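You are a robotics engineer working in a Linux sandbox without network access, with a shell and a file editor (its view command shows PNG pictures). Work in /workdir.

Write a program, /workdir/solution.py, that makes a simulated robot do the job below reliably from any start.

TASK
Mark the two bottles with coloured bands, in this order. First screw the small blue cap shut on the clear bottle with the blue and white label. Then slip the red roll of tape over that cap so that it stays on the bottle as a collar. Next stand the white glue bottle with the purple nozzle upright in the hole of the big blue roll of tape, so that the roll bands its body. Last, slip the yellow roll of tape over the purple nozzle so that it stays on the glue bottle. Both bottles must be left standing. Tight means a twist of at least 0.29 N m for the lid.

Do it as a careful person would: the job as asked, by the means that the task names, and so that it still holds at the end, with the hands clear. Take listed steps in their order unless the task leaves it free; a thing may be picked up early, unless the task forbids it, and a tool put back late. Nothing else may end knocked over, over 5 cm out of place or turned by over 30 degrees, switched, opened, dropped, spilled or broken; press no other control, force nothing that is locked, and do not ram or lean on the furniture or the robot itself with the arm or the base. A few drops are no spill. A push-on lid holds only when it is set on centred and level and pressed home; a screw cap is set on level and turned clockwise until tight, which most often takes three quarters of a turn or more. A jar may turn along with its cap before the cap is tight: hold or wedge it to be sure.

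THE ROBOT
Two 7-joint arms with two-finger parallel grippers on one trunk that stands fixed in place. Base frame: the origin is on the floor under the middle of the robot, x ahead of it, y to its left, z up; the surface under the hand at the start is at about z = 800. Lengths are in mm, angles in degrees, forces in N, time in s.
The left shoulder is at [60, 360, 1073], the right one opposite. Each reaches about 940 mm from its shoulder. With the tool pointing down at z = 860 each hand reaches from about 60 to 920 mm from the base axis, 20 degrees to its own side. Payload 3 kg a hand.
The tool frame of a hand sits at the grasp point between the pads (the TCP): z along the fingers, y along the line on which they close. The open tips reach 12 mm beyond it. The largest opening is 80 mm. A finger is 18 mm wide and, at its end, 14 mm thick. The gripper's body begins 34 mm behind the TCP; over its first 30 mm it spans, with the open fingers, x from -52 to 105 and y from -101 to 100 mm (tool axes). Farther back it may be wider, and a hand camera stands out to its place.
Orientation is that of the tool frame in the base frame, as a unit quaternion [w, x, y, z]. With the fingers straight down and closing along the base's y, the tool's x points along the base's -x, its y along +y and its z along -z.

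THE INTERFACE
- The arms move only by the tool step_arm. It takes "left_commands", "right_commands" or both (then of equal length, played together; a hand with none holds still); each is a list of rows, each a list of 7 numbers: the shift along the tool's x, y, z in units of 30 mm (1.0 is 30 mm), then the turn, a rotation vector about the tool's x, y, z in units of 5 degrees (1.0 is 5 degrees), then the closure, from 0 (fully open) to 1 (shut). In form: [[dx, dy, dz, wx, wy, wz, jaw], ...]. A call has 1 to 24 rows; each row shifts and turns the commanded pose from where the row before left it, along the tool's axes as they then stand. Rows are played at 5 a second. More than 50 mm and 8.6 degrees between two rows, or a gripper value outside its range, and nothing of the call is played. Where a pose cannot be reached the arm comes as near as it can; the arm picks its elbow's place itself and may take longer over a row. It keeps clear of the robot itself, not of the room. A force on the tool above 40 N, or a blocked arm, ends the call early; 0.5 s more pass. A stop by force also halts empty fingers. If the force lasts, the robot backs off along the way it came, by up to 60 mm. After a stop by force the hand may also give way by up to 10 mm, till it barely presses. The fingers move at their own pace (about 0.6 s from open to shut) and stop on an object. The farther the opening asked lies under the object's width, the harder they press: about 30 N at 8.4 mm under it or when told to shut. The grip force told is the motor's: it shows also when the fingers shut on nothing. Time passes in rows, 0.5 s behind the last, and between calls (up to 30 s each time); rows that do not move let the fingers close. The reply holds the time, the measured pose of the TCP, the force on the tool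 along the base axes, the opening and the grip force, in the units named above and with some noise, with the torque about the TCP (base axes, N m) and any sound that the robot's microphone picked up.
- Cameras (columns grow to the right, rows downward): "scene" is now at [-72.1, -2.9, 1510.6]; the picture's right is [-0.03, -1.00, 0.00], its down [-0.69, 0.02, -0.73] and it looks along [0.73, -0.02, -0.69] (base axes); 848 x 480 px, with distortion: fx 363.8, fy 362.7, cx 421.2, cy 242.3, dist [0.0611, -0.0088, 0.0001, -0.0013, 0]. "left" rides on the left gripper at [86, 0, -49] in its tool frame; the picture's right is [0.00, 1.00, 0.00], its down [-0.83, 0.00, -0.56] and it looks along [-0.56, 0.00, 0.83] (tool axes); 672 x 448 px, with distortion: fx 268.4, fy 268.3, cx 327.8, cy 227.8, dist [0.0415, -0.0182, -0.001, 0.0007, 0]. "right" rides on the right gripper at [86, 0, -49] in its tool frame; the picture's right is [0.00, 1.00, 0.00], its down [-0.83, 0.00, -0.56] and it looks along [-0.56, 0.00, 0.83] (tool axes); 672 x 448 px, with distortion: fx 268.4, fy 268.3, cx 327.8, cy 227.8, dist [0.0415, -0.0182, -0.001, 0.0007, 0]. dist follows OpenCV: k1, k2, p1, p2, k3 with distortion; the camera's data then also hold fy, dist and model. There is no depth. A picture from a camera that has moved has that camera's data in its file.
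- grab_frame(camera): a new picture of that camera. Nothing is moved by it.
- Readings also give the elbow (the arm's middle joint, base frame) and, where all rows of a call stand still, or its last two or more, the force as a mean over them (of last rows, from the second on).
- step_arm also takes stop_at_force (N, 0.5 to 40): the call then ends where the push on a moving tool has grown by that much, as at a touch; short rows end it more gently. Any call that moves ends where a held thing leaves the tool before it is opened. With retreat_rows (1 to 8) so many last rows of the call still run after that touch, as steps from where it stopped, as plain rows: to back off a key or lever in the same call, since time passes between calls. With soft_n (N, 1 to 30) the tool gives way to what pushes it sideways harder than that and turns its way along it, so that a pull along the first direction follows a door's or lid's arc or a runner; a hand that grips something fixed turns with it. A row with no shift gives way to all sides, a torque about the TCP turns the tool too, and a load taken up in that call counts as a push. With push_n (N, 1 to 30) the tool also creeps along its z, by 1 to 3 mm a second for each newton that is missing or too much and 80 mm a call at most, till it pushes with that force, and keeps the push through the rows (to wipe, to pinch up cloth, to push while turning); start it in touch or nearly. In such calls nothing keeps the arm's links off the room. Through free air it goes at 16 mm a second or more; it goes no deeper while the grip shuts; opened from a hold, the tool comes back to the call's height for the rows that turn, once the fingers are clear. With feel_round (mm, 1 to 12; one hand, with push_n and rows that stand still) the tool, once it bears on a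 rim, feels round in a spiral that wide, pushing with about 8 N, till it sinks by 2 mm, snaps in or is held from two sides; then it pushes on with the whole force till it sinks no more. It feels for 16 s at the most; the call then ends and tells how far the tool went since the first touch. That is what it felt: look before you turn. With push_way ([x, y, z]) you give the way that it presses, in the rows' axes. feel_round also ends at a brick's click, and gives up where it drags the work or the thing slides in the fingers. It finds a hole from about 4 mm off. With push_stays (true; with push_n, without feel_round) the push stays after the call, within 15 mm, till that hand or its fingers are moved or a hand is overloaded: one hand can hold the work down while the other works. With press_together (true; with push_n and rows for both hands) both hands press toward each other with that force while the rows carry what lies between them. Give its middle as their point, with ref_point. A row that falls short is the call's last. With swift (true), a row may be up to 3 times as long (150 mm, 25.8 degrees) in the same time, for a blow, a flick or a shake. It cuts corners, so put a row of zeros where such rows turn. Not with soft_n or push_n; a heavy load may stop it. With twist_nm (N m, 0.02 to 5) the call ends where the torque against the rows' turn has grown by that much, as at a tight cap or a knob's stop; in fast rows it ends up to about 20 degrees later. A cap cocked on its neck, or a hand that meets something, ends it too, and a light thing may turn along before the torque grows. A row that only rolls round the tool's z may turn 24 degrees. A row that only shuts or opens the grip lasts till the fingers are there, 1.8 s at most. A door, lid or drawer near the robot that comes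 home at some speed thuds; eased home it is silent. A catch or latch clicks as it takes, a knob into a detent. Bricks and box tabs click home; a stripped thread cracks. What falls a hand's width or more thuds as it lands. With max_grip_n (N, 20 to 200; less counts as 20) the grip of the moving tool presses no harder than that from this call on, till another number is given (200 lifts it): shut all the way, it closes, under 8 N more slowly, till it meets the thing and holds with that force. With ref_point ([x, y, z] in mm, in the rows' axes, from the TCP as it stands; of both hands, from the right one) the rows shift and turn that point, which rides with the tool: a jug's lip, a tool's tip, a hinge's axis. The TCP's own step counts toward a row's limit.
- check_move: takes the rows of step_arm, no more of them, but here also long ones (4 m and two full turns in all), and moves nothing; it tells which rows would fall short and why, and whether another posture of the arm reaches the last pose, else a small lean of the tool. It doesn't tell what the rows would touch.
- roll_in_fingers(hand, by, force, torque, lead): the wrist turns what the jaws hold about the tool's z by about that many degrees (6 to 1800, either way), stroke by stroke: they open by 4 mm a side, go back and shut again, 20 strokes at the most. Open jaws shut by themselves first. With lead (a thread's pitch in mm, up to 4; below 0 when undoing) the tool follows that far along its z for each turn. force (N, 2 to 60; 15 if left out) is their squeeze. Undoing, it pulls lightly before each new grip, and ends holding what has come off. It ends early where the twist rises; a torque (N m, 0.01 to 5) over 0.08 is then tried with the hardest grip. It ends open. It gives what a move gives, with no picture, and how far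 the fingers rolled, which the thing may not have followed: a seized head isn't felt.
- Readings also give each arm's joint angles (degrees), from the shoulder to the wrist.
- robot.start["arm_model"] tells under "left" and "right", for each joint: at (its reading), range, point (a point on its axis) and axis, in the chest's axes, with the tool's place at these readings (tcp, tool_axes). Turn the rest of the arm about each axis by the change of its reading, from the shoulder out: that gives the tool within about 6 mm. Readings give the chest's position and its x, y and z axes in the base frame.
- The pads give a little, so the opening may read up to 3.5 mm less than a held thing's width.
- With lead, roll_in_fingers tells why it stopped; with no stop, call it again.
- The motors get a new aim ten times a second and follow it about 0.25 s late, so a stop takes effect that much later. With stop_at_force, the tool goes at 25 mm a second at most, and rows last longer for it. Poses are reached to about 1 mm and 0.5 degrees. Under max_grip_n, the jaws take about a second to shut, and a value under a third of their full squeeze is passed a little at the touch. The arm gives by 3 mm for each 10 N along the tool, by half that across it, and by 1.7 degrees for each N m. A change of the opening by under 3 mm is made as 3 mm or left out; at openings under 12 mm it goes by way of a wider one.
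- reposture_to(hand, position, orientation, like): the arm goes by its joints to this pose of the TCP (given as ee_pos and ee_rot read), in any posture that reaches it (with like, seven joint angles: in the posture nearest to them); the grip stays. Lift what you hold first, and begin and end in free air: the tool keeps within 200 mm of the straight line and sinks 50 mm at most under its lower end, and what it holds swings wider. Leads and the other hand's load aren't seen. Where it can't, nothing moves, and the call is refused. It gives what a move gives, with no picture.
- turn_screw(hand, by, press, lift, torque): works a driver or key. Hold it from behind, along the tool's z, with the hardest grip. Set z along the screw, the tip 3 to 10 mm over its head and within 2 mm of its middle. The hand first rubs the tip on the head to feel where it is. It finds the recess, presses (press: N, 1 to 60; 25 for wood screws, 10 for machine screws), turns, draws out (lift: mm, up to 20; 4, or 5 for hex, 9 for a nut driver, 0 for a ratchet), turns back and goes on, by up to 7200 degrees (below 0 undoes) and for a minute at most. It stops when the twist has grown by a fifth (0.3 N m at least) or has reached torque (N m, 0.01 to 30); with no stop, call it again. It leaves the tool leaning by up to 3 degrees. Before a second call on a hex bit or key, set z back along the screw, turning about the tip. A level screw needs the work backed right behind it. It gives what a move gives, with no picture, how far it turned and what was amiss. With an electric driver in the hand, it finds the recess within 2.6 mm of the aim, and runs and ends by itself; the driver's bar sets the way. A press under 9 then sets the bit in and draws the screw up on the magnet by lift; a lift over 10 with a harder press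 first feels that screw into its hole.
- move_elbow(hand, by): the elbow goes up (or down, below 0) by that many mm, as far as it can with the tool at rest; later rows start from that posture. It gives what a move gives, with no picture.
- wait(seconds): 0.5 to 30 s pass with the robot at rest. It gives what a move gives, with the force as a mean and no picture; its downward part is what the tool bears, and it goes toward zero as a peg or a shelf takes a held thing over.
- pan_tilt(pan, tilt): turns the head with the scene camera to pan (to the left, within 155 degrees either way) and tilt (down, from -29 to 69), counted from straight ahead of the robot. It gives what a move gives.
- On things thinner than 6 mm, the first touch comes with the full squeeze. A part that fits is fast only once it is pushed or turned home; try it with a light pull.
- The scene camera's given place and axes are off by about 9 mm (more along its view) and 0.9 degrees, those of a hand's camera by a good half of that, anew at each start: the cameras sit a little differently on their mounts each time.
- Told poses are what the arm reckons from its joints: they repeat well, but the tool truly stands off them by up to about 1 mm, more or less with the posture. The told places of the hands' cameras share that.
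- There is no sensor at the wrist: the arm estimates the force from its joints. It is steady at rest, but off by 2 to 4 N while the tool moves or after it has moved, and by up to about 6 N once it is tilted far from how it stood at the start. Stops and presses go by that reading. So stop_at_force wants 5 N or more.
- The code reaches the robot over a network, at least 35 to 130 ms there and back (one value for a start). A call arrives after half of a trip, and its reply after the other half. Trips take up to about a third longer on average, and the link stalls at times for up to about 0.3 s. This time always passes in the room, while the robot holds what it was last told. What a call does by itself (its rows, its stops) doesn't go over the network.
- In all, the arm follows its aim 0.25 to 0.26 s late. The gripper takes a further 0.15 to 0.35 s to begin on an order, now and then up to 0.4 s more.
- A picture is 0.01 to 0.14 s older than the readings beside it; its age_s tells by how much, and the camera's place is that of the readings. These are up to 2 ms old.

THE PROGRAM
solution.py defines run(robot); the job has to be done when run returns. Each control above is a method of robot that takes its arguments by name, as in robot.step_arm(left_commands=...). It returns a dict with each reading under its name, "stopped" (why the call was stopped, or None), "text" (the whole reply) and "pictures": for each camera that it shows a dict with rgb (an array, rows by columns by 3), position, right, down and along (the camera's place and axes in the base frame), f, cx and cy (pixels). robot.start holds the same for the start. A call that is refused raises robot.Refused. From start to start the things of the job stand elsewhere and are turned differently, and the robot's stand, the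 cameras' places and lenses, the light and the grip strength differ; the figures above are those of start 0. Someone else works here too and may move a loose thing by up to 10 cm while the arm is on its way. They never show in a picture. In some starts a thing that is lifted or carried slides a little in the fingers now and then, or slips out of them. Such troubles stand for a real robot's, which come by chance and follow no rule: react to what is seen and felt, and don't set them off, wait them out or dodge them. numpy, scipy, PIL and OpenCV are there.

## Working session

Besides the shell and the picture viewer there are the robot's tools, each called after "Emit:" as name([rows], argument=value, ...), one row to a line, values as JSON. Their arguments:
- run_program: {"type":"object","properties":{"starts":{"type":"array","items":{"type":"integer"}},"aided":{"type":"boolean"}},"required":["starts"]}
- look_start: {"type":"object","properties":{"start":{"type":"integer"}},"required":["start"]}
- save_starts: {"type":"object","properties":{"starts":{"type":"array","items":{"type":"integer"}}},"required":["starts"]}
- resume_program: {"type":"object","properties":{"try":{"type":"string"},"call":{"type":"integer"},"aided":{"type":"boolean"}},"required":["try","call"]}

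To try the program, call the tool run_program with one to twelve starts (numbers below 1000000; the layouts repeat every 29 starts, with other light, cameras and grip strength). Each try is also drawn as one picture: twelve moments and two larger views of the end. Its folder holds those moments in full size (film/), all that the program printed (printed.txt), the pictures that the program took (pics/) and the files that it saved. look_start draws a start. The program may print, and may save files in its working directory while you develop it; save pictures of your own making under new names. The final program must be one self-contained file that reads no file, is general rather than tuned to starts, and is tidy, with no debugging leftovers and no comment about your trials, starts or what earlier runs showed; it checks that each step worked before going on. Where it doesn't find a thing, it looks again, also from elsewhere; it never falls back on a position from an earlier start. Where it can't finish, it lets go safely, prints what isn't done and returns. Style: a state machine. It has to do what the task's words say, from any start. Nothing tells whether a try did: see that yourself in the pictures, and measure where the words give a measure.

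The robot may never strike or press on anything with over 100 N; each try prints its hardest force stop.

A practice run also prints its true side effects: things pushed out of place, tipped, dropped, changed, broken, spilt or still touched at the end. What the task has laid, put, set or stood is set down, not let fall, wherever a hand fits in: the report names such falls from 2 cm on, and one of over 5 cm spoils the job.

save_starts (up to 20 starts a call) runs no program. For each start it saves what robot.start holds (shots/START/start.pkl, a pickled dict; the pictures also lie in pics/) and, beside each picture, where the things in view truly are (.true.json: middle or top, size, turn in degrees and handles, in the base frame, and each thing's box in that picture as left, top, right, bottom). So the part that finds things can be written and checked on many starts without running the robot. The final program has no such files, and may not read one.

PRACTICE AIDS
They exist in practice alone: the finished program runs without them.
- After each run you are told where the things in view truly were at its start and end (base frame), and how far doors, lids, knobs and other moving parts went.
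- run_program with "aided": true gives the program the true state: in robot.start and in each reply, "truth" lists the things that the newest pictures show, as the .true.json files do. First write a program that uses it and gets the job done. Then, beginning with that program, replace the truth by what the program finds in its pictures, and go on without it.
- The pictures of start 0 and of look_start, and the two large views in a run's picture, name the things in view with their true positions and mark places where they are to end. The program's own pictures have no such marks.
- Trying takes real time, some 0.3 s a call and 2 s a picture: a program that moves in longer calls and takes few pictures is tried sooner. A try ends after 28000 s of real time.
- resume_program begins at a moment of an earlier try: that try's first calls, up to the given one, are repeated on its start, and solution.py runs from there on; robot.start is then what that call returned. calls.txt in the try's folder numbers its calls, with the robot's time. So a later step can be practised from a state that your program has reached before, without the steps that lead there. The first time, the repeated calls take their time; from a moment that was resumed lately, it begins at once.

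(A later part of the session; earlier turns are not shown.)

```bash
cd /workdir && ls && wc -l src/*.py dev/*.py && cat mk.sh && cat src/00_head.py src/10_vision.py
```

```text
dev
mk.sh
pics
runs
shots
solution.py
src
start0
tab.py
v
    60 src/00_head.py
   269 src/10_vision.py
    49 src/15_calib.py
   260 src/20_arm.py
   164 src/30_bench.py
   182 src/40_plan.py
   472 src/50_job.py
    55 dev/base.py
    28 dev/cam.py
    26 dev/ct.py
     9 dev/ed.py
    19 dev/k1.py
    27 dev/kin.py
    25 dev/lib.py
    15 dev/m1.py
    10 dev/m2.py
    12 dev/mont.py
     5 dev/show.py
    16 dev/sum.py
    17 dev/survey_test.py
    15 dev/t1.py
    22 dev/t10.py
    11 dev/t10b.py
    26 dev/t11.py
    16 dev/t12.py
    22 dev/t2.py
    18 dev/t3.py
    28 dev/t4.py
    23 dev/t5.py
    16 dev/t6.py
    19 dev/t7.py
    20 dev/t8.py
    27 dev/t9.py
   104 dev/tail.py
    28 dev/vt.py
    12 dev/zoom.py
  2127 total
#!/bin/sh
cd /workdir
if [ "$1" = final ]; then cat src/*.py > solution.py; else cat src/*.py dev/tail.py > solution.py; fi
python3 -c "import solution"
"""Band two bottles: screw the cap on, collar it, stand the glue in the big roll, band its nozzle.

The job is a state machine (class Job). Things are found with the hand cameras by fitting the
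outlines of round bodies to colour edges. Grasps are chosen with a model of the arms that keeps
them clear of everything seen. Lengths are in mm, angles in degrees, all in the base frame.
"""
import itertools
from collections import Counter
from copy import copy
from dataclasses import dataclass, replace
from enum import Enum

import cv2
import numpy as np
from scipy.optimize import least_squares
from scipy.spatial.distance import cdist
from scipy.spatial.transform import Rotation

TABLE = 800.0
WORK_AREA = (780, 0), (280, 700)        # its middle and half its size
UP = np.array([0.0, 0.0, 1.0])
HANDS = ("left", "right")


def unit(v):
    return v / np.linalg.norm(v)


def turned(vector):
    """The rotation matrix of a rotation vector in degrees."""
    return cv2.Rodrigues(np.radians(np.asarray(vector, float)))[0]


def turn_of(matrix):
    """The rotation vector, in degrees, of a rotation matrix."""
    return Rotation.from_matrix(matrix).as_rotvec(degrees=True)


def tool_axes(yaw, lean=0.0):
    """Tool axes with the camera looking towards yaw and the fingers leant that way from straight down."""
    return turned([0, 0, yaw]) @ turned([0, -lean, 0]) @ np.diag([-1.0, 1.0, -1.0])


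def heading(yaw):
    return np.array([np.cos(np.radians(yaw)), np.sin(np.radians(yaw)), 0.0])


def at_height(xy, z):
    return np.array([xy[0], xy[1], z], float)


def apart(a, b):
    """The level distance between two points."""
    return float(np.hypot(a[0] - b[0], a[1] - b[1]))


def bearing(a, b):
    """The level direction from a to b."""
    return float(np.degrees(np.arctan2(b[1] - a[1], b[0] - a[0])))


# ---------------------------------------------------------------------------------- seeing

@dataclass(frozen=True)
class Shape:
    """The coloured part of a round thing: convex pieces made of (radius, height) circles."""
    colour: str
    pieces: tuple
    face: tuple             # inner radius, outer radius and height of the face seen from above
    hole: bool = False      # the face's inner rim is a sharp colour edge too
    depth: float = 99.0     # how far behind its middle it is sure to show its colour

    @property
    def points(self):
        return np.vstack([circle(*c) for piece in self.pieces for c in piece])


SHAPES = {
    "cap": Shape("blue", (((14.0, 0), (14.0, 15.2), (13.2, 16.2)),), (0, 14, 16)),
    "neck": Shape("blue", (((14.2, 130.0), (14.2, 132.2)),), (11.3, 14.2, 132), True, 3),
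    "capped": Shape("blue", (((14.2, 130.0), (14.0, 151.4), (13.2, 152.4)),), (0, 14, 152)),
    "red": Shape("red", (((31.0, 0), (31.0, 19)),), (20.3, 31, 19), True),
    "yellow": Shape("yellow", (((31.0, 0), (31.0, 19)),), (20.3, 31, 19), True),
    "collared": Shape("red", (((31.0, 121), (31.0, 140)),), (20.3, 31, 140), True),
    "banded": Shape("yellow", (((31.0, 121), (31.0, 140)),), (20.3, 31, 140), True),
    "big": Shape("blue", (((56.0, 0), (56.0, 25)),), (40.3, 56, 25), True),
    "glue": Shape("purple", (((13.7, 134.5), (13.7, 149), (7, 152.5)), ((6.5, 152.5), (3.4, 175))), (0, 13.7, 150)),
}
RIVALS = (("cap",), ("neck", "capped"), ("red", "collared"), ("yellow", "banded"), ("glue",), ("big",))
AROUND = np.linspace(0, 2 * np.pi, 60, endpoint=False)


def circle(radius, height):
    return np.c_[radius * np.cos(AROUND), radius * np.sin(AROUND), np.full(len(AROUND), height)]


def sample(image, uv):
    uv = uv.astype(np.float32)
    if uv.ndim == 2:
        return sample(image, uv[None])[0]
    return cv2.remap(image, uv[..., 0], uv[..., 1], cv2.INTER_LINEAR, borderMode=cv2.BORDER_REPLICATE)


@dataclass
class Pose:
    """Where a round thing is: the middle of its foot and its own axes (z along its length)."""
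    foot: np.ndarray
    axes: np.ndarray

    @classmethod
    def upright(cls, xy, z=TABLE):
        return cls(at_height(xy, z), np.eye(3))

    @property
    def tilt(self):
        return float(np.degrees(np.arccos(np.clip(self.axes[2, 2], -1, 1))))

    def points(self, own):
        return own @ self.axes.T + self.foot

    def nudged(self, step, pivot=0.0):
        """Shifted by step[:3] along its own axes and tilted by step[3:] about the point at that height."""
        axes = self.axes @ turned([step[3], step[4], 0])
        return Pose(self.points(step[:3]) + pivot * (self.axes[:, 2] - axes[:, 2]), axes)

    def carried(self, position, axes):
        """This pose, given in a frame at that position with those axes, in the base frame."""
        return Pose(position + axes @ self.foot, axes @ self.axes)

    def within(self, position, axes):
        """This pose in the frame at that position with those axes."""
        return Pose((self.foot - position) @ axes, axes.T @ self.axes)


class View:
    """One picture with its camera; mount is the correction of the camera's told place."""

    def __init__(self, picture, mount):
        self.picture = picture
        self.told = np.array([picture["right"], picture["down"], picture["along"]], float)
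        self.mount = mount
        rgb = cv2.GaussianBlur(picture["rgb"].astype(np.float32), (0, 0), 0.7)
        self.rgb = rgb / self.white(rgb)
        self.hidden = np.zeros(rgb.shape[:2], np.uint8)
        self.maps = {}

    @staticmethod
    def white(rgb):
        """The colour of the bench: the brighter half of the nearly grey pixels."""
        pixels = rgb[::4, ::4].reshape(-1, 3)
        top = pixels.max(1)
        chroma = (top - pixels.min(1)) / (top + 1)
        lit = top > 0.45 * np.percentile(top, 97)
        grey = pixels[lit & (chroma <= max(0.3, np.percentile(chroma[lit], 20)))]
        return np.median(grey[grey.sum(1) >= np.median(grey.sum(1))], axis=0) + 1

    def corrected(self, mount):
        return self.picture["position"] + mount[:3] @ self.told, turned(mount[3:]) @ self.told

    def project(self, points, mount=None):
        """Pixels of base-frame points; those behind the camera land far outside the picture."""
        position, axes = self.corrected(self.mount if mount is None else mount)
        p = self.picture
        local = (points - position) @ axes.T
        depth = np.maximum(local[..., 2], 1e-3)
        x, y = np.clip(local[..., 0] / depth, -1.9, 1.9), np.clip(local[..., 1] / depth, -1.4, 1.4)
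        k1, k2, p1, p2, k3 = p["dist"]
        r2 = np.minimum(x * x + y * y, 2.6)
        gain = 1 + r2 * (k1 + r2 * (k2 + r2 * k3))
        return np.stack([p["f"] * (x * gain + 2 * p1 * x * y + p2 * (r2 + 2 * x * x)) + p["cx"],
                         p["fy"] * (y * gain + 2 * p2 * x * y + p1 * (r2 + 2 * y * y)) + p["cy"]], -1)

    def shows(self, uv, border=4):
        rows, cols = self.hidden.shape
        inside = (uv[..., 0] > border) & (uv[..., 0] < cols - 1 - border) \
            & (uv[..., 1] > border) & (uv[..., 1] < rows - 1 - border)
        return inside & (sample(self.hidden, uv) == 0)

    def without(self, points):
        """This view with what lies behind the convex body round these points marked as not to be seen."""
        view = copy(self)
        view.hidden = self.hidden.copy()
        hull = cv2.convexHull(np.round(self.project(points)).astype(np.int32))
        cv2.fillConvexPoly(view.hidden, hull, 255)
        cv2.polylines(view.hidden, [hull], True, 255, 5)
        return view

    def colour(self, name):
        """How much of a colour each pixel holds: as an amount (for edges) and from 0 to 1."""
        if name not in self.maps:
            r, g, b = self.rgb.transpose(2, 0, 1)
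            amount, pure, full = {
                "blue": lambda: (b - r, np.minimum(b - r, 5 * (g - r)), 0.45),
                "red": lambda: (r - g, r - np.maximum(g, b) - np.maximum(g - b, 0), 0.45),
                "yellow": lambda: (g - b, np.minimum(g - b, 3 * (g - b) - 3 * (r - g)), 0.50),
                "purple": lambda: ((r + b) / 2 - g, np.minimum(r, b) - g, 0.20),
            }[name]()
            self.maps[name] = amount, np.clip(pure / (self.rgb.max(2) + 0.08) / full, 0, 1)
        return self.maps[name]

    def looks_down_on(self, shape, pose):
        """Whether the thing's face is seen steeply enough to show its colour."""
        return unit(self.picture["position"] - pose.points(UP * shape.face[2])) @ pose.axes[:, 2] > 0.35

    def outline(self, shape, pose):
        """Points on the thing's outline in its own frame, and the picture's outward normals there."""
        hulls, parts = [], []
        for piece in shape.pieces:
            own = np.vstack([circle(*c) for c in piece])
            uv = self.project(pose.points(own)).astype(np.float32)
            order = cv2.convexHull(uv, returnPoints=False)[:, 0]
            order = np.r_[order, order[0]]
            along = np.r_[0, np.cumsum(np.linalg.norm(np.diff(uv[order], axis=0), axis=1))]
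            steps = np.linspace(0, along[-1], int(np.clip(along[-1] / 2, 24, 100)), endpoint=False)
            parts.append(np.stack([np.interp(steps, along, own[order, k]) for k in range(3)], 1))
            hulls.append(uv[order])
        if shape.hole and self.looks_down_on(shape, pose):
            parts.append(circle(shape.face[0], shape.face[2]))
        points, normals = [], []
        for i, own in enumerate(parts):
            uv = self.project(pose.points(own))
            tangent = np.roll(uv, -1, 0) - np.roll(uv, 1, 0)
            normal = tangent[:, ::-1] * [1, -1] / (np.linalg.norm(tangent, axis=1)[:, None] + 1e-9)
            normal *= np.sign(np.sum(normal * (uv - uv.mean(0)))) * (1 if i < len(hulls) else -1)
            keep = self.shows(uv)
            for j, hull in enumerate(hulls):
                if i < len(hulls) and i != j:
                    keep &= np.array([cv2.pointPolygonTest(hull, tuple(p), True) < -1 for p in uv])
            points.append(own[keep])
            normals.append(normal[keep])
        points = np.vstack(points)
        return points, np.vstack(normals), len(points) / sum(map(len, parts))

    def edges(self, colour, uv, normals, reach):
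        """Where the colour ends along each normal, within reach pixels, and whether it ends at all."""
        amount, share = self.colour(colour)
        offsets = np.arange(-reach - 2, reach + 2.01, 0.5)
        grid = uv[:, None] + offsets[None, :, None] * normals[:, None]
        profile, held = sample(amount, grid), sample(share, grid)
        fall = np.maximum(profile[:, :-2] - profile[:, 2:], 0)
        offsets = offsets[1:-1]
        best = np.argmax((fall * np.exp(-0.5 * (offsets / reach) ** 2))[:, 3:-3], axis=1) + 3
        rows = np.arange(len(uv))
        near = best[:, None] + np.arange(-3, 4)
        weight = fall[rows[:, None], near] ** 2 + 1e-12
        shift = (weight * offsets[near]).sum(1) / weight.sum(1)
        inner, outer = held[rows, best - 2], held[rows, best + 4]
        return uv + shift[:, None] * normals, (inner > 0.25) & (outer < 0.7 * inner)

    def fit(self, name, guess, slack, reach=8.0):
        """Fits a shape near a guess; slack is how far shift (3) and tilt (2) may be off. May give None."""
        shape, slack = SHAPES[name], np.asarray(slack, float)
        pivot = np.mean([height for _, height in shape.pieces[0]])
        step = np.zeros(5)
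        for span in (reach, reach, max(0.6 * reach, 3), max(0.3 * reach, 3), 2.5, 2.0):
            own, normals, in_view = self.outline(shape, guess.nudged(step, pivot))
            if len(own) < 12:
                return None
            found, good = self.edges(shape.colour, self.project(guess.nudged(step, pivot).points(own)), normals, span)
            if good.sum() < 8:
                return None

            def misses(s):
                return np.sum((self.project(guess.nudged(s, pivot).points(own)) - found) * normals, 1)

            miss = misses(step)
            slope = np.stack([(misses(step + 0.1 * e) - miss) / 0.1 for e in np.eye(5)], 1)
            change = np.zeros(5)
            for _ in range(4):
                weight = 0.3 * good / (1 + ((miss + slope @ change) / (0.35 * span)) ** 2) ** 2
                change = -np.linalg.solve(slope.T @ (weight[:, None] * slope) + np.diag(slack ** -2),
                                          slope.T @ (weight * miss) + step / slack ** 2)
            step = step + change
        pose = guess.nudged(step, pivot)
        good &= np.abs(miss + slope @ change) < 1.3
        away = heading(bearing((self.picture["position"] - pose.foot) @ pose.axes, (0, 0)))
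        face = circle(np.mean(shape.face[:2]), shape.face[2] if self.looks_down_on(shape, pose) else pivot)
        face = self.project(pose.points(face[face @ away < shape.depth]))
        filled = sample(self.colour(shape.colour)[1], face)[self.shows(face)]
        sure = own @ away < shape.depth
        quality = good[sure].sum() / max(sure.sum(), 12) * (np.mean(filled > 0.25) if len(filled) else 1)
        return Sighting(name, pose, float(quality), in_view, self, own[good], normals[good], found[good])

    def candidates(self, name, foot, middle, half, count):
        """The likeliest places of an upright thing with its foot at that height, within a box."""
        shape = SHAPES[name]
        inner, outer, height = shape.face
        cell = 1.0 if outer - inner < 5 else 2.0
        xs, ys = (np.arange(m - h - outer, m + h + outer, cell) for m, h in zip(middle, half))
        uv = self.project(np.stack(np.broadcast_arrays(xs[:, None], ys[None], foot + height), -1))
        flat = sample(self.colour(shape.colour)[1], uv) * self.shows(uv, 0)
        ticks = np.arange(-int(outer / cell) - 4, int(outer / cell) + 5) * cell
        radius = np.hypot(ticks[:, None], ticks[None])
        face = (radius >= inner) & (radius <= outer)
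        round_it = (radius > outer + cell) & (radius <= outer + 4 * cell)
        kernel = face / face.sum() - 0.7 * round_it / round_it.sum()
        if inner:
            within = (radius < inner - cell) & (radius > inner - 5 * cell)
            kernel -= 0.5 * within / within.sum()
        score = cv2.filter2D(flat.astype(np.float32), -1, kernel, borderType=cv2.BORDER_CONSTANT)
        places = []
        while len(places) < count and score.max() > 0.12:
            i, j = np.unravel_index(np.argmax(score), score.shape)
            places.append((xs[i], ys[j]))
            cv2.circle(score, (int(j), int(i)), int(outer / cell), 0, -1)
        return places

    def search(self, name, middle, half, foot=TABLE, rise=1.0):
        """Fair sightings of an upright thing within a box; rise is the slack of its height."""
        fits = [self.fit(name, Pose.upright(xy, foot), [20, 20, rise, 0.01, 0.01])
                for xy in self.candidates(name, foot, middle, half, 6)]
        return [s for s in fits if s and s.worth > 0.5]


@dataclass
class Sighting:
    name: str
    pose: Pose
    quality: float          # the share of the outline in view that lies on a colour edge
    in_view: float          # the share of the outline that the picture can show
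    view: View
    own: np.ndarray         # the matched outline points, their normals and the edges found
    normals: np.ndarray
    found: np.ndarray

    @property
    def worth(self):
        return self.quality * min(1.0, 0.3 + self.in_view)
```

```bash
cd /workdir && cat src/50_job.py
```

```text
# ---------------------------------------------------------------------------------- the job

# Two rounds of looks over the bench (x, y, z, yaw, lean), for the left hand; the right one mirrors them.
ROUNDS = (((600, 330, 1130, 0, -15), (730, 340, 1130, 0, 5), (690, 470, 1050, -65, -10), (770, 260, 1040, -150, 0),
           (700, 90, 1040, -60, 0), (720, 110, 1130, -15, 0), (700, 130, 1040, 70, 0)),
          ((560, 560, 1120, 20, 25), (740, 540, 1090, -110, 10), (800, 380, 1160, -150, -15), (740, 340, 1120, 25, 10),
           (720, 200, 1130, -100, 10), (680, 20, 1110, -130, 0), (620, 60, 1120, 10, 0)))
TIGHT = 0.29                # N m
MOST_SETBACKS = 10
MOST_STATES = 150
State = Enum("State", "SURVEY FETCH PLACE VERIFY HOLD TURN RECOVER GIVE_UP DONE")


class Job:
    """The state machine: each state is a method that gives the next state, or raises a Setback."""

    def __init__(self, robot):
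        self.link = Link(robot)
        self.arms = [Arm(self.link, hand) for hand in HANDS]
        self.bench = Planner(self.arms)
        self.placed = set()
        self.tight = False
        self.errand = None
        self.tightening = None
        self.bottle_home = None
        self.grasp = None
        self.survey_due = False
        self.setbacks = 0

    def run(self):
        history = [State.SURVEY]
        while history[-1] not in (State.GIVE_UP, State.DONE) and len(history) < MOST_STATES:
            state = history[-1]
            try:
                if history[-7:] == [state] * 7:
                    raise Setback("no headway is made")
                history.append(getattr(self, state.name.lower())())
            except Setback as setback:
                print(f"{state.name}: {setback}")
                self.bench.failures[self.grasp] += 1
                self.setbacks += 1
                history.append(State.RECOVER if self.setbacks <= MOST_SETBACKS + 2 else State.GIVE_UP)
        if history[-1] is not State.DONE:
            self.give_up()

    @property
    def step(self):
        return self.errand or next(step for step in STEPS if step.thing not in self.placed)

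    def next_state(self):
        self.errand = self.grasp = None
        if self.setbacks > MOST_SETBACKS:
            return State.GIVE_UP
        if self.survey_due:
            return State.SURVEY
        if "cap" in self.placed and not self.tight:
            return State.HOLD
        if self.tight and self.bottle_home and apart(self.bench.poses["bottle"].foot, self.bottle_home) > 35:
            self.errand = self.bench.way_back("bottle", self.bottle_home)
        if self.tight and not self.errand:
            self.bottle_home = None
        return State.FETCH if self.errand or len(self.placed) < len(STEPS) else State.DONE

    # The states.

    def survey(self):
        """Looks over the bench, twice where a thing is missing: where the things are, and which steps stand done."""
        views = []
        for looks in ROUNDS:
            for arm in self.arms:
                views += self.look_round(arm, looks)
            missing = self.take_stock(recognise(views, 0.01, 8))
            if not missing:
                self.bench.chart(views)
                self.survey_due = False
                return self.next_state()
        self.setbacks += 3
        raise Setback(f"the {THINGS[missing].label} is not to be seen")

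    def fetch(self):
        """Picks up the step's thing; where no hand can do the whole step, the thing is handed on over the bench."""
        step, bench = self.step, self.bench
        name, thing = step.thing, THINGS[step.thing]
        plan = bench.transfer(step)
        if plan is None:
            self.errand = bench.errand(name, lambda there: there.transfer(step)) if step.base else None
            if self.errand is None:
                raise Setback(f"no hand can bring the {thing.label} to its place")
            return State.FETCH
        arm, site = plan
        self.grasp = name, arm.hand, site.lean
        self.use(arm)
        self.enter(arm, site, thing.opening)
        if not self.aim(arm, name, bench.viewpoints(arm, name, site)):
            return State.FETCH
        if not self.glance(arm, name, site.sighting(bench.mark(name), 75)):
            return State.FETCH
        pose = Pose(bench.poses[name].foot, turned(UP * site.yaw))
        site = replace(site, position=bench.grip_point(name))
        over = site.at_height(pose.foot[2] + thing.height + 20)
        arm.go(site.at_height(max(over.position[2], arm.position[2] - 20)), over, pace=25)
        if not self.shows(arm.look(), name, pose):
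            return State.FETCH
        arm.go(site, pace=5, stop_at_force=8)
        arm.trim(site)
        self.take(arm, name, pose)
        return State.PLACE

    def place(self):
        """Carries the held thing to its place, lowers it till it is home, and lets go."""
        arm, step, bench = self.arm, self.step, self.bench
        site, rating = bench.place_stance(arm, step, arm.load)
        if rating == -np.inf:
            raise Setback(f"the place for the {THINGS[step.thing].label} is out of reach")
        if step.base:
            if not self.aim(arm, step.base, bench.aiming_points(arm, step, site)):
                return State.PLACE
            site = replace(site, position=bench.seat(step) - site.axes @ arm.load.pose.foot)
            over = site.shifted((step.rim - step.seat + 4) * UP)
            height = max(arm.position[2], over.position[2])
            arm.go(arm.stance.at_height(height), site.at_height(height), over, pace=15)
            if not self.still_in_line(arm, step.base):
                return State.PLACE
            self.feel_home(arm, step, site)
        else:
            self.travel(arm, site.at_height(np.clip(arm.position[2], site.position[2] + 12, site.position[2] + 40)))
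            if not arm.lower(site.shifted(-10 * UP)):
                raise Setback(f"the {THINGS[step.thing].label} did not meet the bench")
        arm.load = None
        bench.poses[step.thing] = Pose.upright(bench.seat(step), TABLE + step.seat)
        if step is STEPS[0]:
            self.start_thread(arm)
        arm.set_jaws(THINGS[step.thing].opening)
        arm.go(arm.stance.shifted(45 * UP), site.shifted(45 * UP), pace=15)
        return State.VERIFY

    def verify(self):
        """Looks whether the thing sits where it belongs."""
        arm, step, bench = self.arm, self.step, self.bench
        expected = bench.poses[step.thing]
        for stance in bench.viewpoints(arm, step.thing, arm.stance):
            self.travel(arm, stance)
            seen = arm.look().fit(self.shape(step.thing), expected, [5, 5, 3, 3, 3])
            if seen and seen.worth > 0.45 and np.linalg.norm(seen.pose.foot - expected.foot) < 12:
                break
        else:
            raise Setback(f"the {THINGS[step.thing].label} is not in its place")
        if step.base == "big" and not self.aim(arm, "big", bench.viewpoints(arm, "big", arm.stance)):
            raise Setback("the big blue roll is not round the glue bottle")
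        if step.base:
            self.placed.add(step.thing)
            self.survey_due = len(self.placed) == len(STEPS)
        if "cap" in self.placed:
            bench.poses.pop("cap", None)
        return self.next_state()

    def hold(self):
        """Takes the bottle's body in one hand; a bottle that both hands can't get at is first brought nearer."""
        bench = self.bench
        self.tightening = bench.tightening()
        if self.tightening is None:
            self.bottle_home = home = self.bottle_home or tuple(bench.poses["bottle"].foot)
            self.errand = bench.errand("bottle", lambda there: there.tightening() and there.way_back("bottle", home))
            if self.errand is None:
                raise Setback("the two hands cannot both get at the bottle")
            return State.FETCH
        holder, hold = self.tightening.holder, self.tightening.hold
        self.grasp = "hold", holder.hand, hold.yaw
        self.use(holder)
        high, before, _ = bench.way_in(hold)
        self.enter(holder, high, 80)
        self.travel(holder, high)
        if not self.glance(holder, "bottle", before):
            raise Setback("the clear bottle is not before the fingers")
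        hold = bench.way_in(replace(hold, position=bench.poses["bottle"].points(UP * bench.HOLD)))[-1]
        holder.go(hold, pace=8, stop_at_force=8)
        holder.trim(hold)
        self.grip(holder, 56, "clear bottle")
        bench.other_arm = holder.model.body(holder.joints[None], 56)[0]
        return State.TURN

    def turn(self):
        """Turns the cap on the held bottle stroke by stroke; once it binds, a stroke in small steps makes it tight."""
        bench, turner, site = self.bench, self.tightening.turner, self.tightening.site
        self.enter(turner, site, 46)
        self.aim(turner, "bottle", bench.viewpoints(turner, "bottle", site))
        site = replace(site, position=bench.grip_point("bottle"))
        self.travel(turner, site.shifted(30 * UP))
        turner.go(site, pace=5, stop_at_force=8)
        binds = False
        for _ in range(int(450 / self.tightening.arc) + 3):
            turner.trim(site)
            twist = self.stroke(site, [4] * 6 if binds else [self.tightening.arc])
            self.tight, binds = binds and twist > TIGHT + 0.06, twist > 0.2
            turner.go(site)
            if self.tight:
                self.clear_hands()
                return self.next_state()
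        raise Setback("the cap does not get tight")

    def recover(self):
        """Frees the hands for a new survey; a thing that is still held is first set down on the bench."""
        first, self.survey_due = not self.survey_due, True
        self.link.call("wait", seconds=1.0)
        if first and self.arm.holding:
            self.errand = self.bench.way_down(self.arm)
            if self.errand:
                return State.PLACE
        self.clear_hands()
        return self.next_state()

    def give_up(self):
        try:
            self.clear_hands()
        except Setback as setback:
            print(f"GIVE_UP: {setback}")
        left = [f"putting the {THINGS[s.thing].label} in its place" for s in STEPS if s.thing not in self.placed]
        left += [] if self.tight else ["turning the cap tight"]
        print("Not done: " + ", ".join(left or ["the last look at the finished work"]))

    # Looking.

    def shape(self, name):
        return name if name != "bottle" else "capped" if "cap" in self.placed else "neck"

    def look_round(self, arm, looks):
        """Pictures from a round of stances; the first round also tells how the camera sits on its mount."""
        self.use(arm)
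        views = []
        for x, y, z, yaw, lean in looks:
            arm.go(Stance(np.array([x, arm.side * y, z], float), arm.side * yaw, lean))
            views.append(arm.look())
        if not arm.mount.any():
            arm.mount = calibrate(views)
        return views

    def take_stock(self, found):
        """Notes the things' places and the steps done from the shapes found, or else gives a thing that is missing."""
        places = {name: np.median([s.pose.foot for s in group], axis=0) for name, group in found.items()}
        shapes = {"bottle": ("collared", "capped", "neck"), "glue": ("banded", "glue"), "big": ("big",)}
        placed = {name for name, shape in (("cap", "capped"), ("cap", "collared"), ("red", "collared"),
                                           ("yellow", "banded")) if shape in places}
        shapes.update({name: (name,) for name in ("cap", "red", "yellow") if name not in placed})
        poses = {}
        for name, choices in shapes.items():
            seen = [places[shape] for shape in choices if shape in places]
            if not seen:
                return name
            poses[name] = Pose.upright(seen[0])
        if apart(poses["glue"].foot, poses["big"].foot) < 15:
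            placed.add("glue")
        for step in STEPS[1::2]:
            if step.thing in placed:
                poses[step.thing] = Pose.upright(poses[step.base].foot, TABLE + step.seat)
        self.bench.poses, self.placed = poses, placed
        self.tight = self.tight and "cap" in placed
        return None

    def find(self, view, name):
        """The best sighting of a standing thing near where it was, or None."""
        poses, shape = self.bench.poses, self.shape(name)
        known = poses[name]
        if name == "big" and not (self.arm.load and self.arm.load.name == "glue"):
            view = view.without(poses["glue"].points(THINGS["glue"].points))
        found = view.search(shape, known.foot, (130, 130), known.foot[2], 0.01)
        found += [s for s in [view.fit(shape, known, [20, 20, 0.01, 0.01, 0.01])] if s and s.worth > 0.5]
        return max(found, key=lambda s: s.worth - 0.2 * (apart(s.pose.foot, known.foot) > 15), default=None)

    def put(self, name, pose):
        """Notes where a thing is; what is on it has gone along."""
        poses = self.bench.poses
        shift, poses[name] = pose.foot - poses[name].foot, pose
        for step in STEPS:
            if step.base == name and step.thing in self.placed and step.thing in poses:
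                self.put(step.thing, replace(poses[step.thing], foot=poses[step.thing].foot + shift))

    def aim(self, arm, name, stances):
        """Looks for a thing from one stance after another; tells whether all is still as the plan has it.

        That the thing has gone elsewhere is believed only when two looks agree on it.
        """
        places = [self.bench.poses[name].foot]
        for stance in stances:
            self.travel(arm, stance)
            view = arm.look()
            if arm.load and not self.check_load(arm, view, name):
                return False
            seen = self.find(self.past_load(arm, view), name)
            if seen and any(apart(seen.pose.foot, place) < 15 for place in places):
                self.put(name, seen.pose)
                return apart(seen.pose.foot, places[0]) < 8
            places += [seen.pose.foot] if seen else []
        raise Setback(f"the {THINGS[name].label} is not in sight")

    def glance(self, arm, name, stance):
        """Takes a close look at a thing to better its place; tells whether it is still there."""
        self.travel(arm, stance)
        seen = self.find(arm.look(), name)
        if seen is None or apart(seen.pose.foot, self.bench.poses[name].foot) > 8:
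            return False
        self.put(name, seen.pose)
        return True

    def still_in_line(self, arm, base):
        """Whether the held thing has not slid, and the base, which it mostly hides, does not show elsewhere."""
        view = arm.look()
        if not self.check_load(arm, view, base):
            return False
        seen = self.find(self.past_load(arm, view), base)
        return seen is None or seen.worth < 0.7 or apart(seen.pose.foot, self.bench.poses[base].foot) < 8

    @staticmethod
    def past_load(arm, view):
        if arm.load is None:
            return view
        return view.without(arm.load.seen.carried(arm.position, arm.axes).points(THINGS[arm.load.name].points))

    def shows(self, view, name, pose, within=4):
        seen = view.fit(self.shape(name), pose, [5, 5, 0.01, 0.01, 0.01])
        return seen is not None and seen.quality > 0.4 and apart(seen.pose.foot, pose.foot) < within

    def held_pose(self, arm, view, name, guess):
        """Where the camera sees a thing between the fingers, in the tool frame; the guess where it can't tell."""
        frame = arm.position, arm.axes
        pose = guess.carried(*frame)
        fits = [view.fit(self.shape(name), pose.nudged(np.array([0, 0, -drop, 0, 0])), [2, 3, 8, 0.3, 3], 12)
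                for drop in (0, 5, 10)]
        best = max((s for s in fits if s and s.quality > 0.45), default=None,
                   key=lambda s: s.quality - 0.015 * np.linalg.norm(s.pose.foot - pose.foot))
        return best.pose.within(*frame) if best else guess

    def check_load(self, arm, view, base):
        """Whether the held thing sits as it did; where it has slid, its new place in the fingers is noted."""
        load, behind = arm.load, SHAPES[self.shape(base)]
        thing = THINGS[load.name]
        if behind.colour == SHAPES[load.name].colour:
            view = view.without(self.bench.poses[base].points(behind.points))
        if not arm.holding:
            raise Setback(f"the {thing.label} has slipped")
        seen = self.held_pose(arm, view, load.name, load.seen)
        slid = np.linalg.norm(seen.points(UP * thing.grip) - load.seen.points(UP * thing.grip))
        if slid < 2.2 and np.linalg.norm(turn_of(load.seen.axes.T @ seen.axes)) < 4:
            return True
        load.pose, load.seen = load.pose.within(load.seen.foot, load.seen.axes).carried(seen.foot, seen.axes), seen
        return False

    # Getting about.

    def withdraw(self, arm):
        """Takes an empty hand out from among the things, the way it came in."""
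        stance = arm.stance
        if stance.position[2] > TABLE + 290:
            return
        if stance.lean > 60 and stance.position[2] < TABLE + self.bench.HOLD + 10:
            stance = stance.shifted(-65 * heading(stance.yaw) + 20 * UP)
        high = stance.at_height(max(stance.position[2], CLEAR + 45 * (stance.lean > 60)))
        stopped = arm.follow([stance, high, arm.gate(stance)], pace=22)
        if stopped:
            raise Setback(f"the {arm.hand} hand cannot get clear: {stopped}")

    def park(self, arm):
        if np.linalg.norm(arm.position - arm.home.position) > 20:
            self.withdraw(arm)
            arm.reposture(arm.home)
        arm.jaw = 0.0

    def enter(self, arm, goal, opening):
        """Brings an empty hand high over the bench, in the posture and with the opening for a goal."""
        self.withdraw(arm)
        arm.reposture(arm.gate(goal))
        arm.jaw = 1 - opening / 80

    def travel(self, arm, goal):
        """Moves a hand to a stance by a free way; with a load, it goes gently and keeps low."""
        if arm.load is None:
            arm.go(*self.bench.route(arm, goal, (TABLE + 200, CLEAR, CLEAR + 70)), pace=30)
        else:
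            heights = goal.position[2] + np.array([0, 25, 60, 185])
            arm.go(*self.bench.route(arm, goal, heights), pace=22 if THINGS[arm.load.name].height < 50 else 14, turn=6)

    def use(self, arm):
        """Makes an arm the one at work; the other gets out of its way."""
        self.arm = arm
        for other in self.arms:
            if other is not arm:
                self.park(other)

    def clear_hands(self):
        """Opens and parks both hands, one that is round the bottle last; a held thing is lowered till it rests."""
        for arm in sorted(self.arms, key=lambda arm: arm.stance.lean):
            if arm.jaw == 1 and arm.opening > 3:
                if arm.load:
                    lowest = min(TABLE + THINGS[arm.load.name].grip - 3, arm.position[2])
                    arm.follow([arm.stance.at_height(lowest)], pace=2.5, stop_at_force=5)
                arm.set_jaws(max(arm.opening + 24, 54))
            arm.load = None
            self.park(arm)
        self.bench.other_arm = None

    # Handling.

    @staticmethod
    def grip(arm, width, what):
        arm.set_jaws(0)
        if abs(arm.opening - width + 1.5) > 4:
            raise Setback(f"the {what} is not in the fingers")

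    def take(self, arm, name, pose):
        """Shuts the fingers on a thing, and sees how far that shifts it sideways."""
        thing = THINGS[name]
        before = self.held_pose(arm, arm.look(), name, pose.within(arm.position, arm.axes))
        before = before.carried(arm.position, arm.axes)
        self.grip(arm, thing.width, thing.label)
        pose, before = (p.within(arm.position, arm.axes) for p in (pose, before))
        seen = self.held_pose(arm, arm.look(), name, before)
        shift = seen.points(UP * thing.grip) - before.points(UP * thing.grip)
        pose.foot[1] += shift[1]
        before.foot[1] += shift[1]
        arm.load = Load(name, pose, arm.stance.yaw, seen if np.hypot(shift[0], shift[2]) < 2 else before)

    def feel_home(self, arm, step, site):
        """Lowers the held thing; where it lands on the rim, tries the likeliest spot that is left."""
        label, depth = THINGS[step.thing].label, step.rim - step.seat
        ticks = np.arange(-24, 25) / 4
        grid = np.stack(np.meshgrid(ticks, ticks, indexing="ij"), -1)
        chance = np.exp(-np.hypot(grid[..., 0] / 1.2, grid[..., 1] / 0.7))
        disc = np.float64(np.hypot(*grid[20:29, 20:29].T) <= 1)
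        level = step.play * turned(UP * site.yaw)[:, :2]
        for _ in range(int(20 / step.play)):
            best = np.unravel_index(np.argmax(cv2.filter2D(chance, -1, disc)), chance.shape)
            aim = site.shifted(level @ grid[best])
            arm.go(aim.at_height(max(arm.position[2], site.position[2] + depth) + 3), pace=4)
            if not arm.lower(aim.shifted(-10 * UP)):
                raise Setback(f"the {label} meets nothing")
            if arm.position[2] - site.position[2] < min(0.55 * depth, 12):
                return
            tried = (arm.position - site.position) @ level / step.play ** 2
            chance[np.linalg.norm(grid - tried, axis=2) < 1] *= 0.15
        arm.go(arm.stance.at_height(site.position[2] + depth + 10), pace=4)
        raise Setback(f"the {label} does not go home")

    def start_thread(self, arm):
        """Turns the cap on by one stroke, pressing lightly."""
        site = arm.stance
        stroke = between(site, [replace(site, yaw=site.yaw - 90)], 1, 7.5)
        ratings = self.bench.rate(arm, stroke, 52, ["bottle", "cap"])
        free = np.isfinite(np.minimum.accumulate(ratings)).sum()
        if free:
            arm.follow([stroke[free - 1]], turn=5, push_n=8, push_way=(-UP @ site.axes).tolist(), twist_nm=0.25)

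    def stroke(self, site, angles):
        """Turns the cap by one angle after another, or till the pads slide; gives the greatest twist felt."""
        holder, turner = self.tightening.holder, self.tightening.turner

        def twist():
            self.link.call("wait", seconds=0.6)
            return (turner.twist(site.position) - holder.twist(site.position)) / 2

        self.grip(turner, 28, "blue cap")
        twists = []
        for angle in angles:
            turner.go(replace(turner.stance, yaw=turner.stance.yaw - angle).shifted(-angle / 70 * UP), turn=4)
            twists.append(twist())
        turner.set_jaws(44)
        return max(twists) - twist()


def run(robot):
    Job(robot).run()
```

```bash
cd /workdir && cat src/15_calib.py src/20_arm.py
```

```text
def support(group):
    return sum(s.worth ** 4 for s in group)


def agreeing(sightings, within):
    """The group of sightings, each from another picture, that agree best on a place."""
    sightings = sorted(sightings, key=lambda s: s.worth)
    groups = [list({id(s.view): s for s in sightings if apart(s.pose.foot, seed.pose.foot) < within}.values())
              for seed in sightings]
    return max((group for group in groups if len(group) > 1), key=support, default=[])


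def recognise(views, rise, within):
    """The shapes that two or more pictures show at one place, with their sightings; of rivals, the plainer one."""
    found = {}
    for rivals in RIVALS:
        groups = {name: agreeing([s for view in views for s in view.search(name, *WORK_AREA, rise=rise)], within)
                  for name in rivals}
        name = max(groups, key=lambda rival: support(groups[rival]))
        if groups[name]:
            found[name] = groups[name]
        if name == "glue" and groups[name]:
            views = [view.without(groups[name][-1].pose.points(THINGS["glue"].points)) for view in views]
    return found


def calibrate(views):
    """Works out how a camera sits on its mount from its views of things that stood still."""
    def misses(x):
        parts = [x[:3] / 6, x[3:6] / 0.6]
        for group, (px, py, pz) in zip(groups, x[6:].reshape(-1, 3)):
            parts.append([pz / 0.5])
            for s in group:
                uv = s.view.project(s.own + [px, py, TABLE + pz], x[:6])
                parts.append(np.sum((uv - s.found) * s.normals, 1) * 4 / np.sqrt(len(uv)))
        return np.concatenate(parts)

    mount = np.zeros(6)
    for rise, within in ((7, 30), (1.5, 6)):
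        groups = [[s for s in group if s.worth > 0.7] for group in recognise(views, rise, within).values()]
        groups = [group for group in groups if len(group) > 1]
        places = [[*np.median([s.pose.foot[:2] for s in group], axis=0), 0] for group in groups]
        guess = np.r_[mount, np.ravel(places)]
        mount = least_squares(misses, guess, loss="soft_l1", f_scale=0.3, x_scale="jac").x[:6]
        for view in views:
            view.mount = mount
    return mount


# ---------------------------------------------------------------------------------- moving

def box_points(xs, ys, zs, gap=22.0):
    """Points on the faces of a box."""
    ticks = [np.linspace(a, b, int(np.ceil((b - a) / gap)) + 1) for a, b in (xs, ys, zs)]
    return np.array([p for p in itertools.product(*ticks) if any(v in (t[0], t[-1]) for v, t in zip(p, ticks))])


def finger_points(opening, side):
    """Corners of one finger in the tool frame, from its tip on."""
    layers = ((11, 0, 14), (-9, 0, 15), (-24, 10, 25), (-35, 10, 25))
    return np.array([[x, side * (opening / 2 + y), z] for z, *ys in layers for y in ys for x in (-9, 9)], float)


def balls(points, radius):
    points = np.array(points, float)
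    return np.c_[points, np.full(len(points), radius)]


# The gripper's body, the box on it, its camera and the last link, as balls in the tool frame.
HAND_BALLS = np.vstack([
    balls(box_points((-19, 19), (-98, 98), (-108, -38)), 4),
    balls(box_points((-50, -28), (-15, 15), (-80, -49)), 2),
    balls([(x, y, z) for x, z in ((105, -69), (94, -53), (75, -64), (87, -80), (55, -84)) for y in (-14, 0, 14)], 3),
    balls([(0, 0, z) for z in (-150, -185, -220, -255)], 46),
    balls([(x, y, -135) for x, y in ((0, -75), (0, 75), (-18, -45), (18, -45), (-18, 45), (18, 45))], 22),
])
CAMERA = np.array([86.0, 0.0, -49.0])
FINGER_BALLS = 2 * len(finger_points(0, 1))


class Setback(Exception):
    """A step did not go as planned; the state machine looks again and tries anew."""


@dataclass(frozen=True)
class Stance:
    """A pose of a hand whose fingers close level: its TCP, the way its camera faces, and its lean."""
    position: np.ndarray
    yaw: float
    lean: float = 0.0

    @property
    def axes(self):
        return tool_axes(self.yaw, self.lean)

    def shifted(self, shift):
        return replace(self, position=self.position + shift)

    def at_height(self, z):
        return replace(self, position=at_height(self.position, z))

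    def sighting(self, point, rise):
        """The stance, that much above a point, from which the camera sees it past the fingers."""
        camera = self.axes @ CAMERA
        ahead = (rise + camera[2]) * np.tan(np.radians(np.clip(38, self.lean + 11, self.lean + 20)))
        return replace(self, position=at_height(point - camera - ahead * heading(self.yaw), point[2] + rise))


def between(start, goals, pace, turn):
    """The stances along straight lines through the goals, at most pace mm and turn degrees apart."""
    stances = []
    for goal in goals:
        shift, yaw, lean = goal.position - start.position, goal.yaw - start.yaw, goal.lean - start.lean
        count = int(np.ceil(max(np.linalg.norm(shift) / pace, np.hypot(yaw, lean) / turn, 1e-6)))
        stances += [Stance(start.position + share * shift, start.yaw + share * yaw, start.lean + share * lean)
                    for share in np.arange(1, count + 1) / count]
        start = goal
    return stances


class Link:
    """The robot's controls, keeping the newest readings."""

    def __init__(self, robot):
        self.robot, self.readings = robot, robot.start

    def call(self, control, **arguments):
        try:
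            self.readings = getattr(self.robot, control)(**arguments)
        except self.robot.Refused as refusal:
            raise Setback(f"{control} was refused: {refusal}") from None
        return self.readings

    def picture(self, camera):
        return self.robot.grab_frame(camera=camera)["pictures"][camera]


class Model:
    """Forward and inverse kinematics of one arm, for many postures at once."""

    def __init__(self, start, hand):
        told = start["arm_model"][hand]
        origin, chest = np.array(start["chest position"]), np.array(start["chest axes"])
        self.side = 1 if hand == "left" else -1
        self.rest, self.limits = np.array(told["at"]), np.array(told["range"])
        self.points = np.array(told["point"]) @ chest + origin
        self.axes = np.array([unit(a) for a in np.array(told["axis"]) @ chest])
        self.tcp, self.tool = np.array(told["tcp"]) @ chest + origin, (np.array(told["tool_axes"]) @ chest).T
        self.shoulder = self.points[0]

    def forward(self, q):
        """TCP, tool axes, and a point on each joint's axis with that axis."""
        frame, shift = np.tile(np.eye(3), (len(q), 1, 1)), np.zeros((len(q), 3))
        points, axes = [], []
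        for point, axis, angle in zip(self.points, self.axes, np.radians(q - self.rest).T):
            points.append(frame @ point + shift)
            axes.append(frame @ axis)
            cross = np.cross(np.eye(3), axis)
            angle = angle[:, None, None]
            frame = frame @ (np.eye(3) + np.sin(angle) * cross + (1 - np.cos(angle)) * (cross @ cross))
            shift = points[-1] - frame @ point
        return frame @ self.tcp + shift, frame @ self.tool, np.stack(points, 1), np.stack(axes, 1)

    def inverse(self, stances):
        """Elbow-up postures for the stances, and the room (degrees) each leaves to a limit or a stretched arm."""
        position, axes = np.array([s.position for s in stances]), np.array([s.axes for s in stances])
        inward = [-self.side * bearing(self.shoulder, s.position) for s in stances]
        q = np.array([[i - 4, 30, 5, 95, 0, 60, i + self.side * s.yaw] for i, s in zip(inward, stances)])
        for _ in range(30):
            tcp, tool, points, joints = self.forward(q)
            miss = np.c_[(position - tcp) / 300, Rotation.from_matrix(axes @ tool.transpose(0, 2, 1)).as_rotvec()]
            slope = np.concatenate([np.cross(joints, tcp[:, None] - points) / 300, joints], 2)
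            damped = slope.transpose(0, 2, 1) @ slope + 1e-3 * np.eye(6)
            step = np.degrees(slope @ np.linalg.solve(damped, miss[..., None]))[..., 0]
            q += step * np.minimum(1, 15 / (np.abs(step).max(1) + 1e-9))[:, None]
        room = np.minimum(np.minimum(q - self.limits[:, 0], self.limits[:, 1] - q).min(1) - 7, q[:, 3] - 44)
        return q, np.where(np.abs(miss).max(1) < 0.003, room, -99)

    def body(self, q, opening):
        """Balls (x, y, z, radius) that cover the arm; the fingers' come first."""
        tcp, tool, points, joints = self.forward(q)
        own = np.vstack([balls(finger_points(opening, -1), 1), balls(finger_points(opening, 1), 1), HAND_BALLS])
        hand = np.einsum("nij,kj->nki", tool, own[:, :3]) + tcp[:, None]
        elbow, wrist = points[:, 3], points[:, 4]
        back = joints[:, 4] * np.sign(np.sum(joints[:, 4] * (elbow - wrist), 1))[:, None]
        bulge = -self.side * joints[:, 5]
        links = [(wrist, 62), (wrist + 70 * bulge, 64), (wrist + 70 * back + 70 * bulge, 55),
                 (wrist + 140 * back + 50 * bulge, 58), (wrist + 215 * back + 15 * bulge, 64), (wrist + 290 * back, 66),
                 (elbow + 50 * joints[:, 3], 70), (elbow - 50 * joints[:, 3], 70), (points[:, 2], 70)]
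        centres = np.concatenate([hand, np.stack([c for c, _ in links], 1)], 1)
        radii = np.r_[own[:, 3], [r for _, r in links]]
        return np.concatenate([centres, np.broadcast_to(radii[None, :, None], (*centres.shape[:2], 1))], 2)


class Arm:
    """One arm with its gripper and its camera."""

    def __init__(self, link, hand):
        self.link, self.hand = link, hand
        self.model = Model(link.readings, hand)
        self.side = self.model.side
        self.jaw = float(np.clip(1 - self.opening / 80, 0, 1))
        self.mount = np.zeros(6)
        self.load = None
        self.yaws = self.side * np.arange(-210.0, 106, 15)
        self.home = Stance(np.array([450.0, self.side * 420, 1200]), 0)

    def read(self, name):
        return np.array(self.link.readings[f"{self.hand}_{name}"], float)

    @property
    def position(self):
        return self.read("ee_pos")

    @property
    def axes(self):
        return Rotation.from_quat(np.roll(self.read("ee_rot"), -1)).as_matrix()

    @property
    def stance(self):
        _, across, along = self.axes.T
        middle = self.yaws.mean()
        yaw = (np.degrees(np.arctan2(-across[0], across[1])) - middle + 180) % 360 - 180 + middle
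        return Stance(self.position, yaw, np.degrees(np.arctan2(along @ heading(yaw), -along[2])))

    @property
    def joints(self):
        return self.read("joint angles")

    @property
    def opening(self):
        return float(self.read("gripper_width"))

    @property
    def holding(self):
        """Whether the fingers still have their load where they took it."""
        return self.load is not None and self.opening > THINGS[self.load.name].width - 6

    def twist(self, about):
        """The torque on the tool about the upright line through a point, in N m."""
        return self.read("ft_torque")[2] + np.cross(self.position - about, self.read("force"))[2] / 1000

    def play(self, rows, **options):
        """Plays rows of shift (mm) and turn (degrees) in the tool's axes; gives why it stopped early, if it did."""
        rows = [[*map(float, np.r_[row[:3] / 30, row[3:] / 5]), self.jaw] for row in np.array(rows, float)]
        for first in range(0, len(rows), 24):
            reply = self.link.call("step_arm", **{f"{self.hand}_commands": rows[first:first + 24]}, **options)
            if reply["stopped"]:
                return reply["stopped"]
        return None

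    def follow(self, goals, pace=35.0, turn=8.0, **options):
        """Moves through the goal stances and comes to rest; gives why it stopped early, if it did."""
        poses = [(self.position, self.axes)] + [(s.position, s.axes) for s in between(self.stance, goals, pace, turn)]
        rows = [np.r_[(p1 - p0) @ a0, turn_of(a0.T @ a1)] for (p0, a0), (p1, a1) in zip(poses, poses[1:])]
        return self.play(rows + [np.zeros(6)], **options)

    def go(self, *goals, **options):
        """Like follow, for moves that must arrive."""
        stopped = self.follow(goals, **options)
        off = np.linalg.norm(self.position - goals[-1].position), np.linalg.norm(turn_of(goals[-1].axes.T @ self.axes))
        if stopped or off[0] > 8 or off[1] > 3:
            raise Setback(f"the {self.hand} hand did not arrive: {stopped or 'it fell short'}")

    def lower(self, goal):
        """Goes down till the load rests, and tells whether it does.

        The force reading jumps now and then, so a stop counts as a touch only when it comes twice at one height.
        """
        height = np.inf
        while self.follow([goal], pace=2.5, stop_at_force=5.5):
            if not self.holding:
                raise Setback(f"the {THINGS[self.load.name].label} has slipped")
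            if height - self.position[2] < 2:
                return True
            height = self.position[2]
        return False

    def trim(self, goal):
        """Takes out what is left of the error after a move."""
        for _ in range(2):
            if np.linalg.norm(self.position - goal.position) > 0.45:
                self.go(goal)

    def gate(self, goal):
        """A stance high above the bench and well within reach, from which a goal is approached."""
        shoulder = self.model.shoulder
        out = min(apart(shoulder, goal.position), 650)
        return replace(goal, position=at_height(shoulder + out * heading(bearing(shoulder, goal.position)), TABLE + 330))

    def reposture(self, goal):
        """Goes by the joints to a stance high above the bench, in the posture that the model expects."""
        like = self.model.inverse([goal])[0][0]
        quaternion = np.roll(Rotation.from_matrix(goal.axes).as_quat(), 1)
        self.link.call("reposture_to", hand=self.hand, position=goal.position.tolist(),
                       orientation=quaternion.tolist(), like=like.tolist())

    def set_jaws(self, opening):
        self.jaw = float(np.clip(1 - opening / 80, 0, 1))
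        self.play([np.zeros(6)] * 3)

    def look(self):
        view = View(self.link.picture(self.hand), self.mount)
        for side in (-1, 1):
            corners = finger_points(self.opening, side) @ self.axes.T + self.position
            view = view.without(corners[:8]).without(corners[4:])
        return view
```

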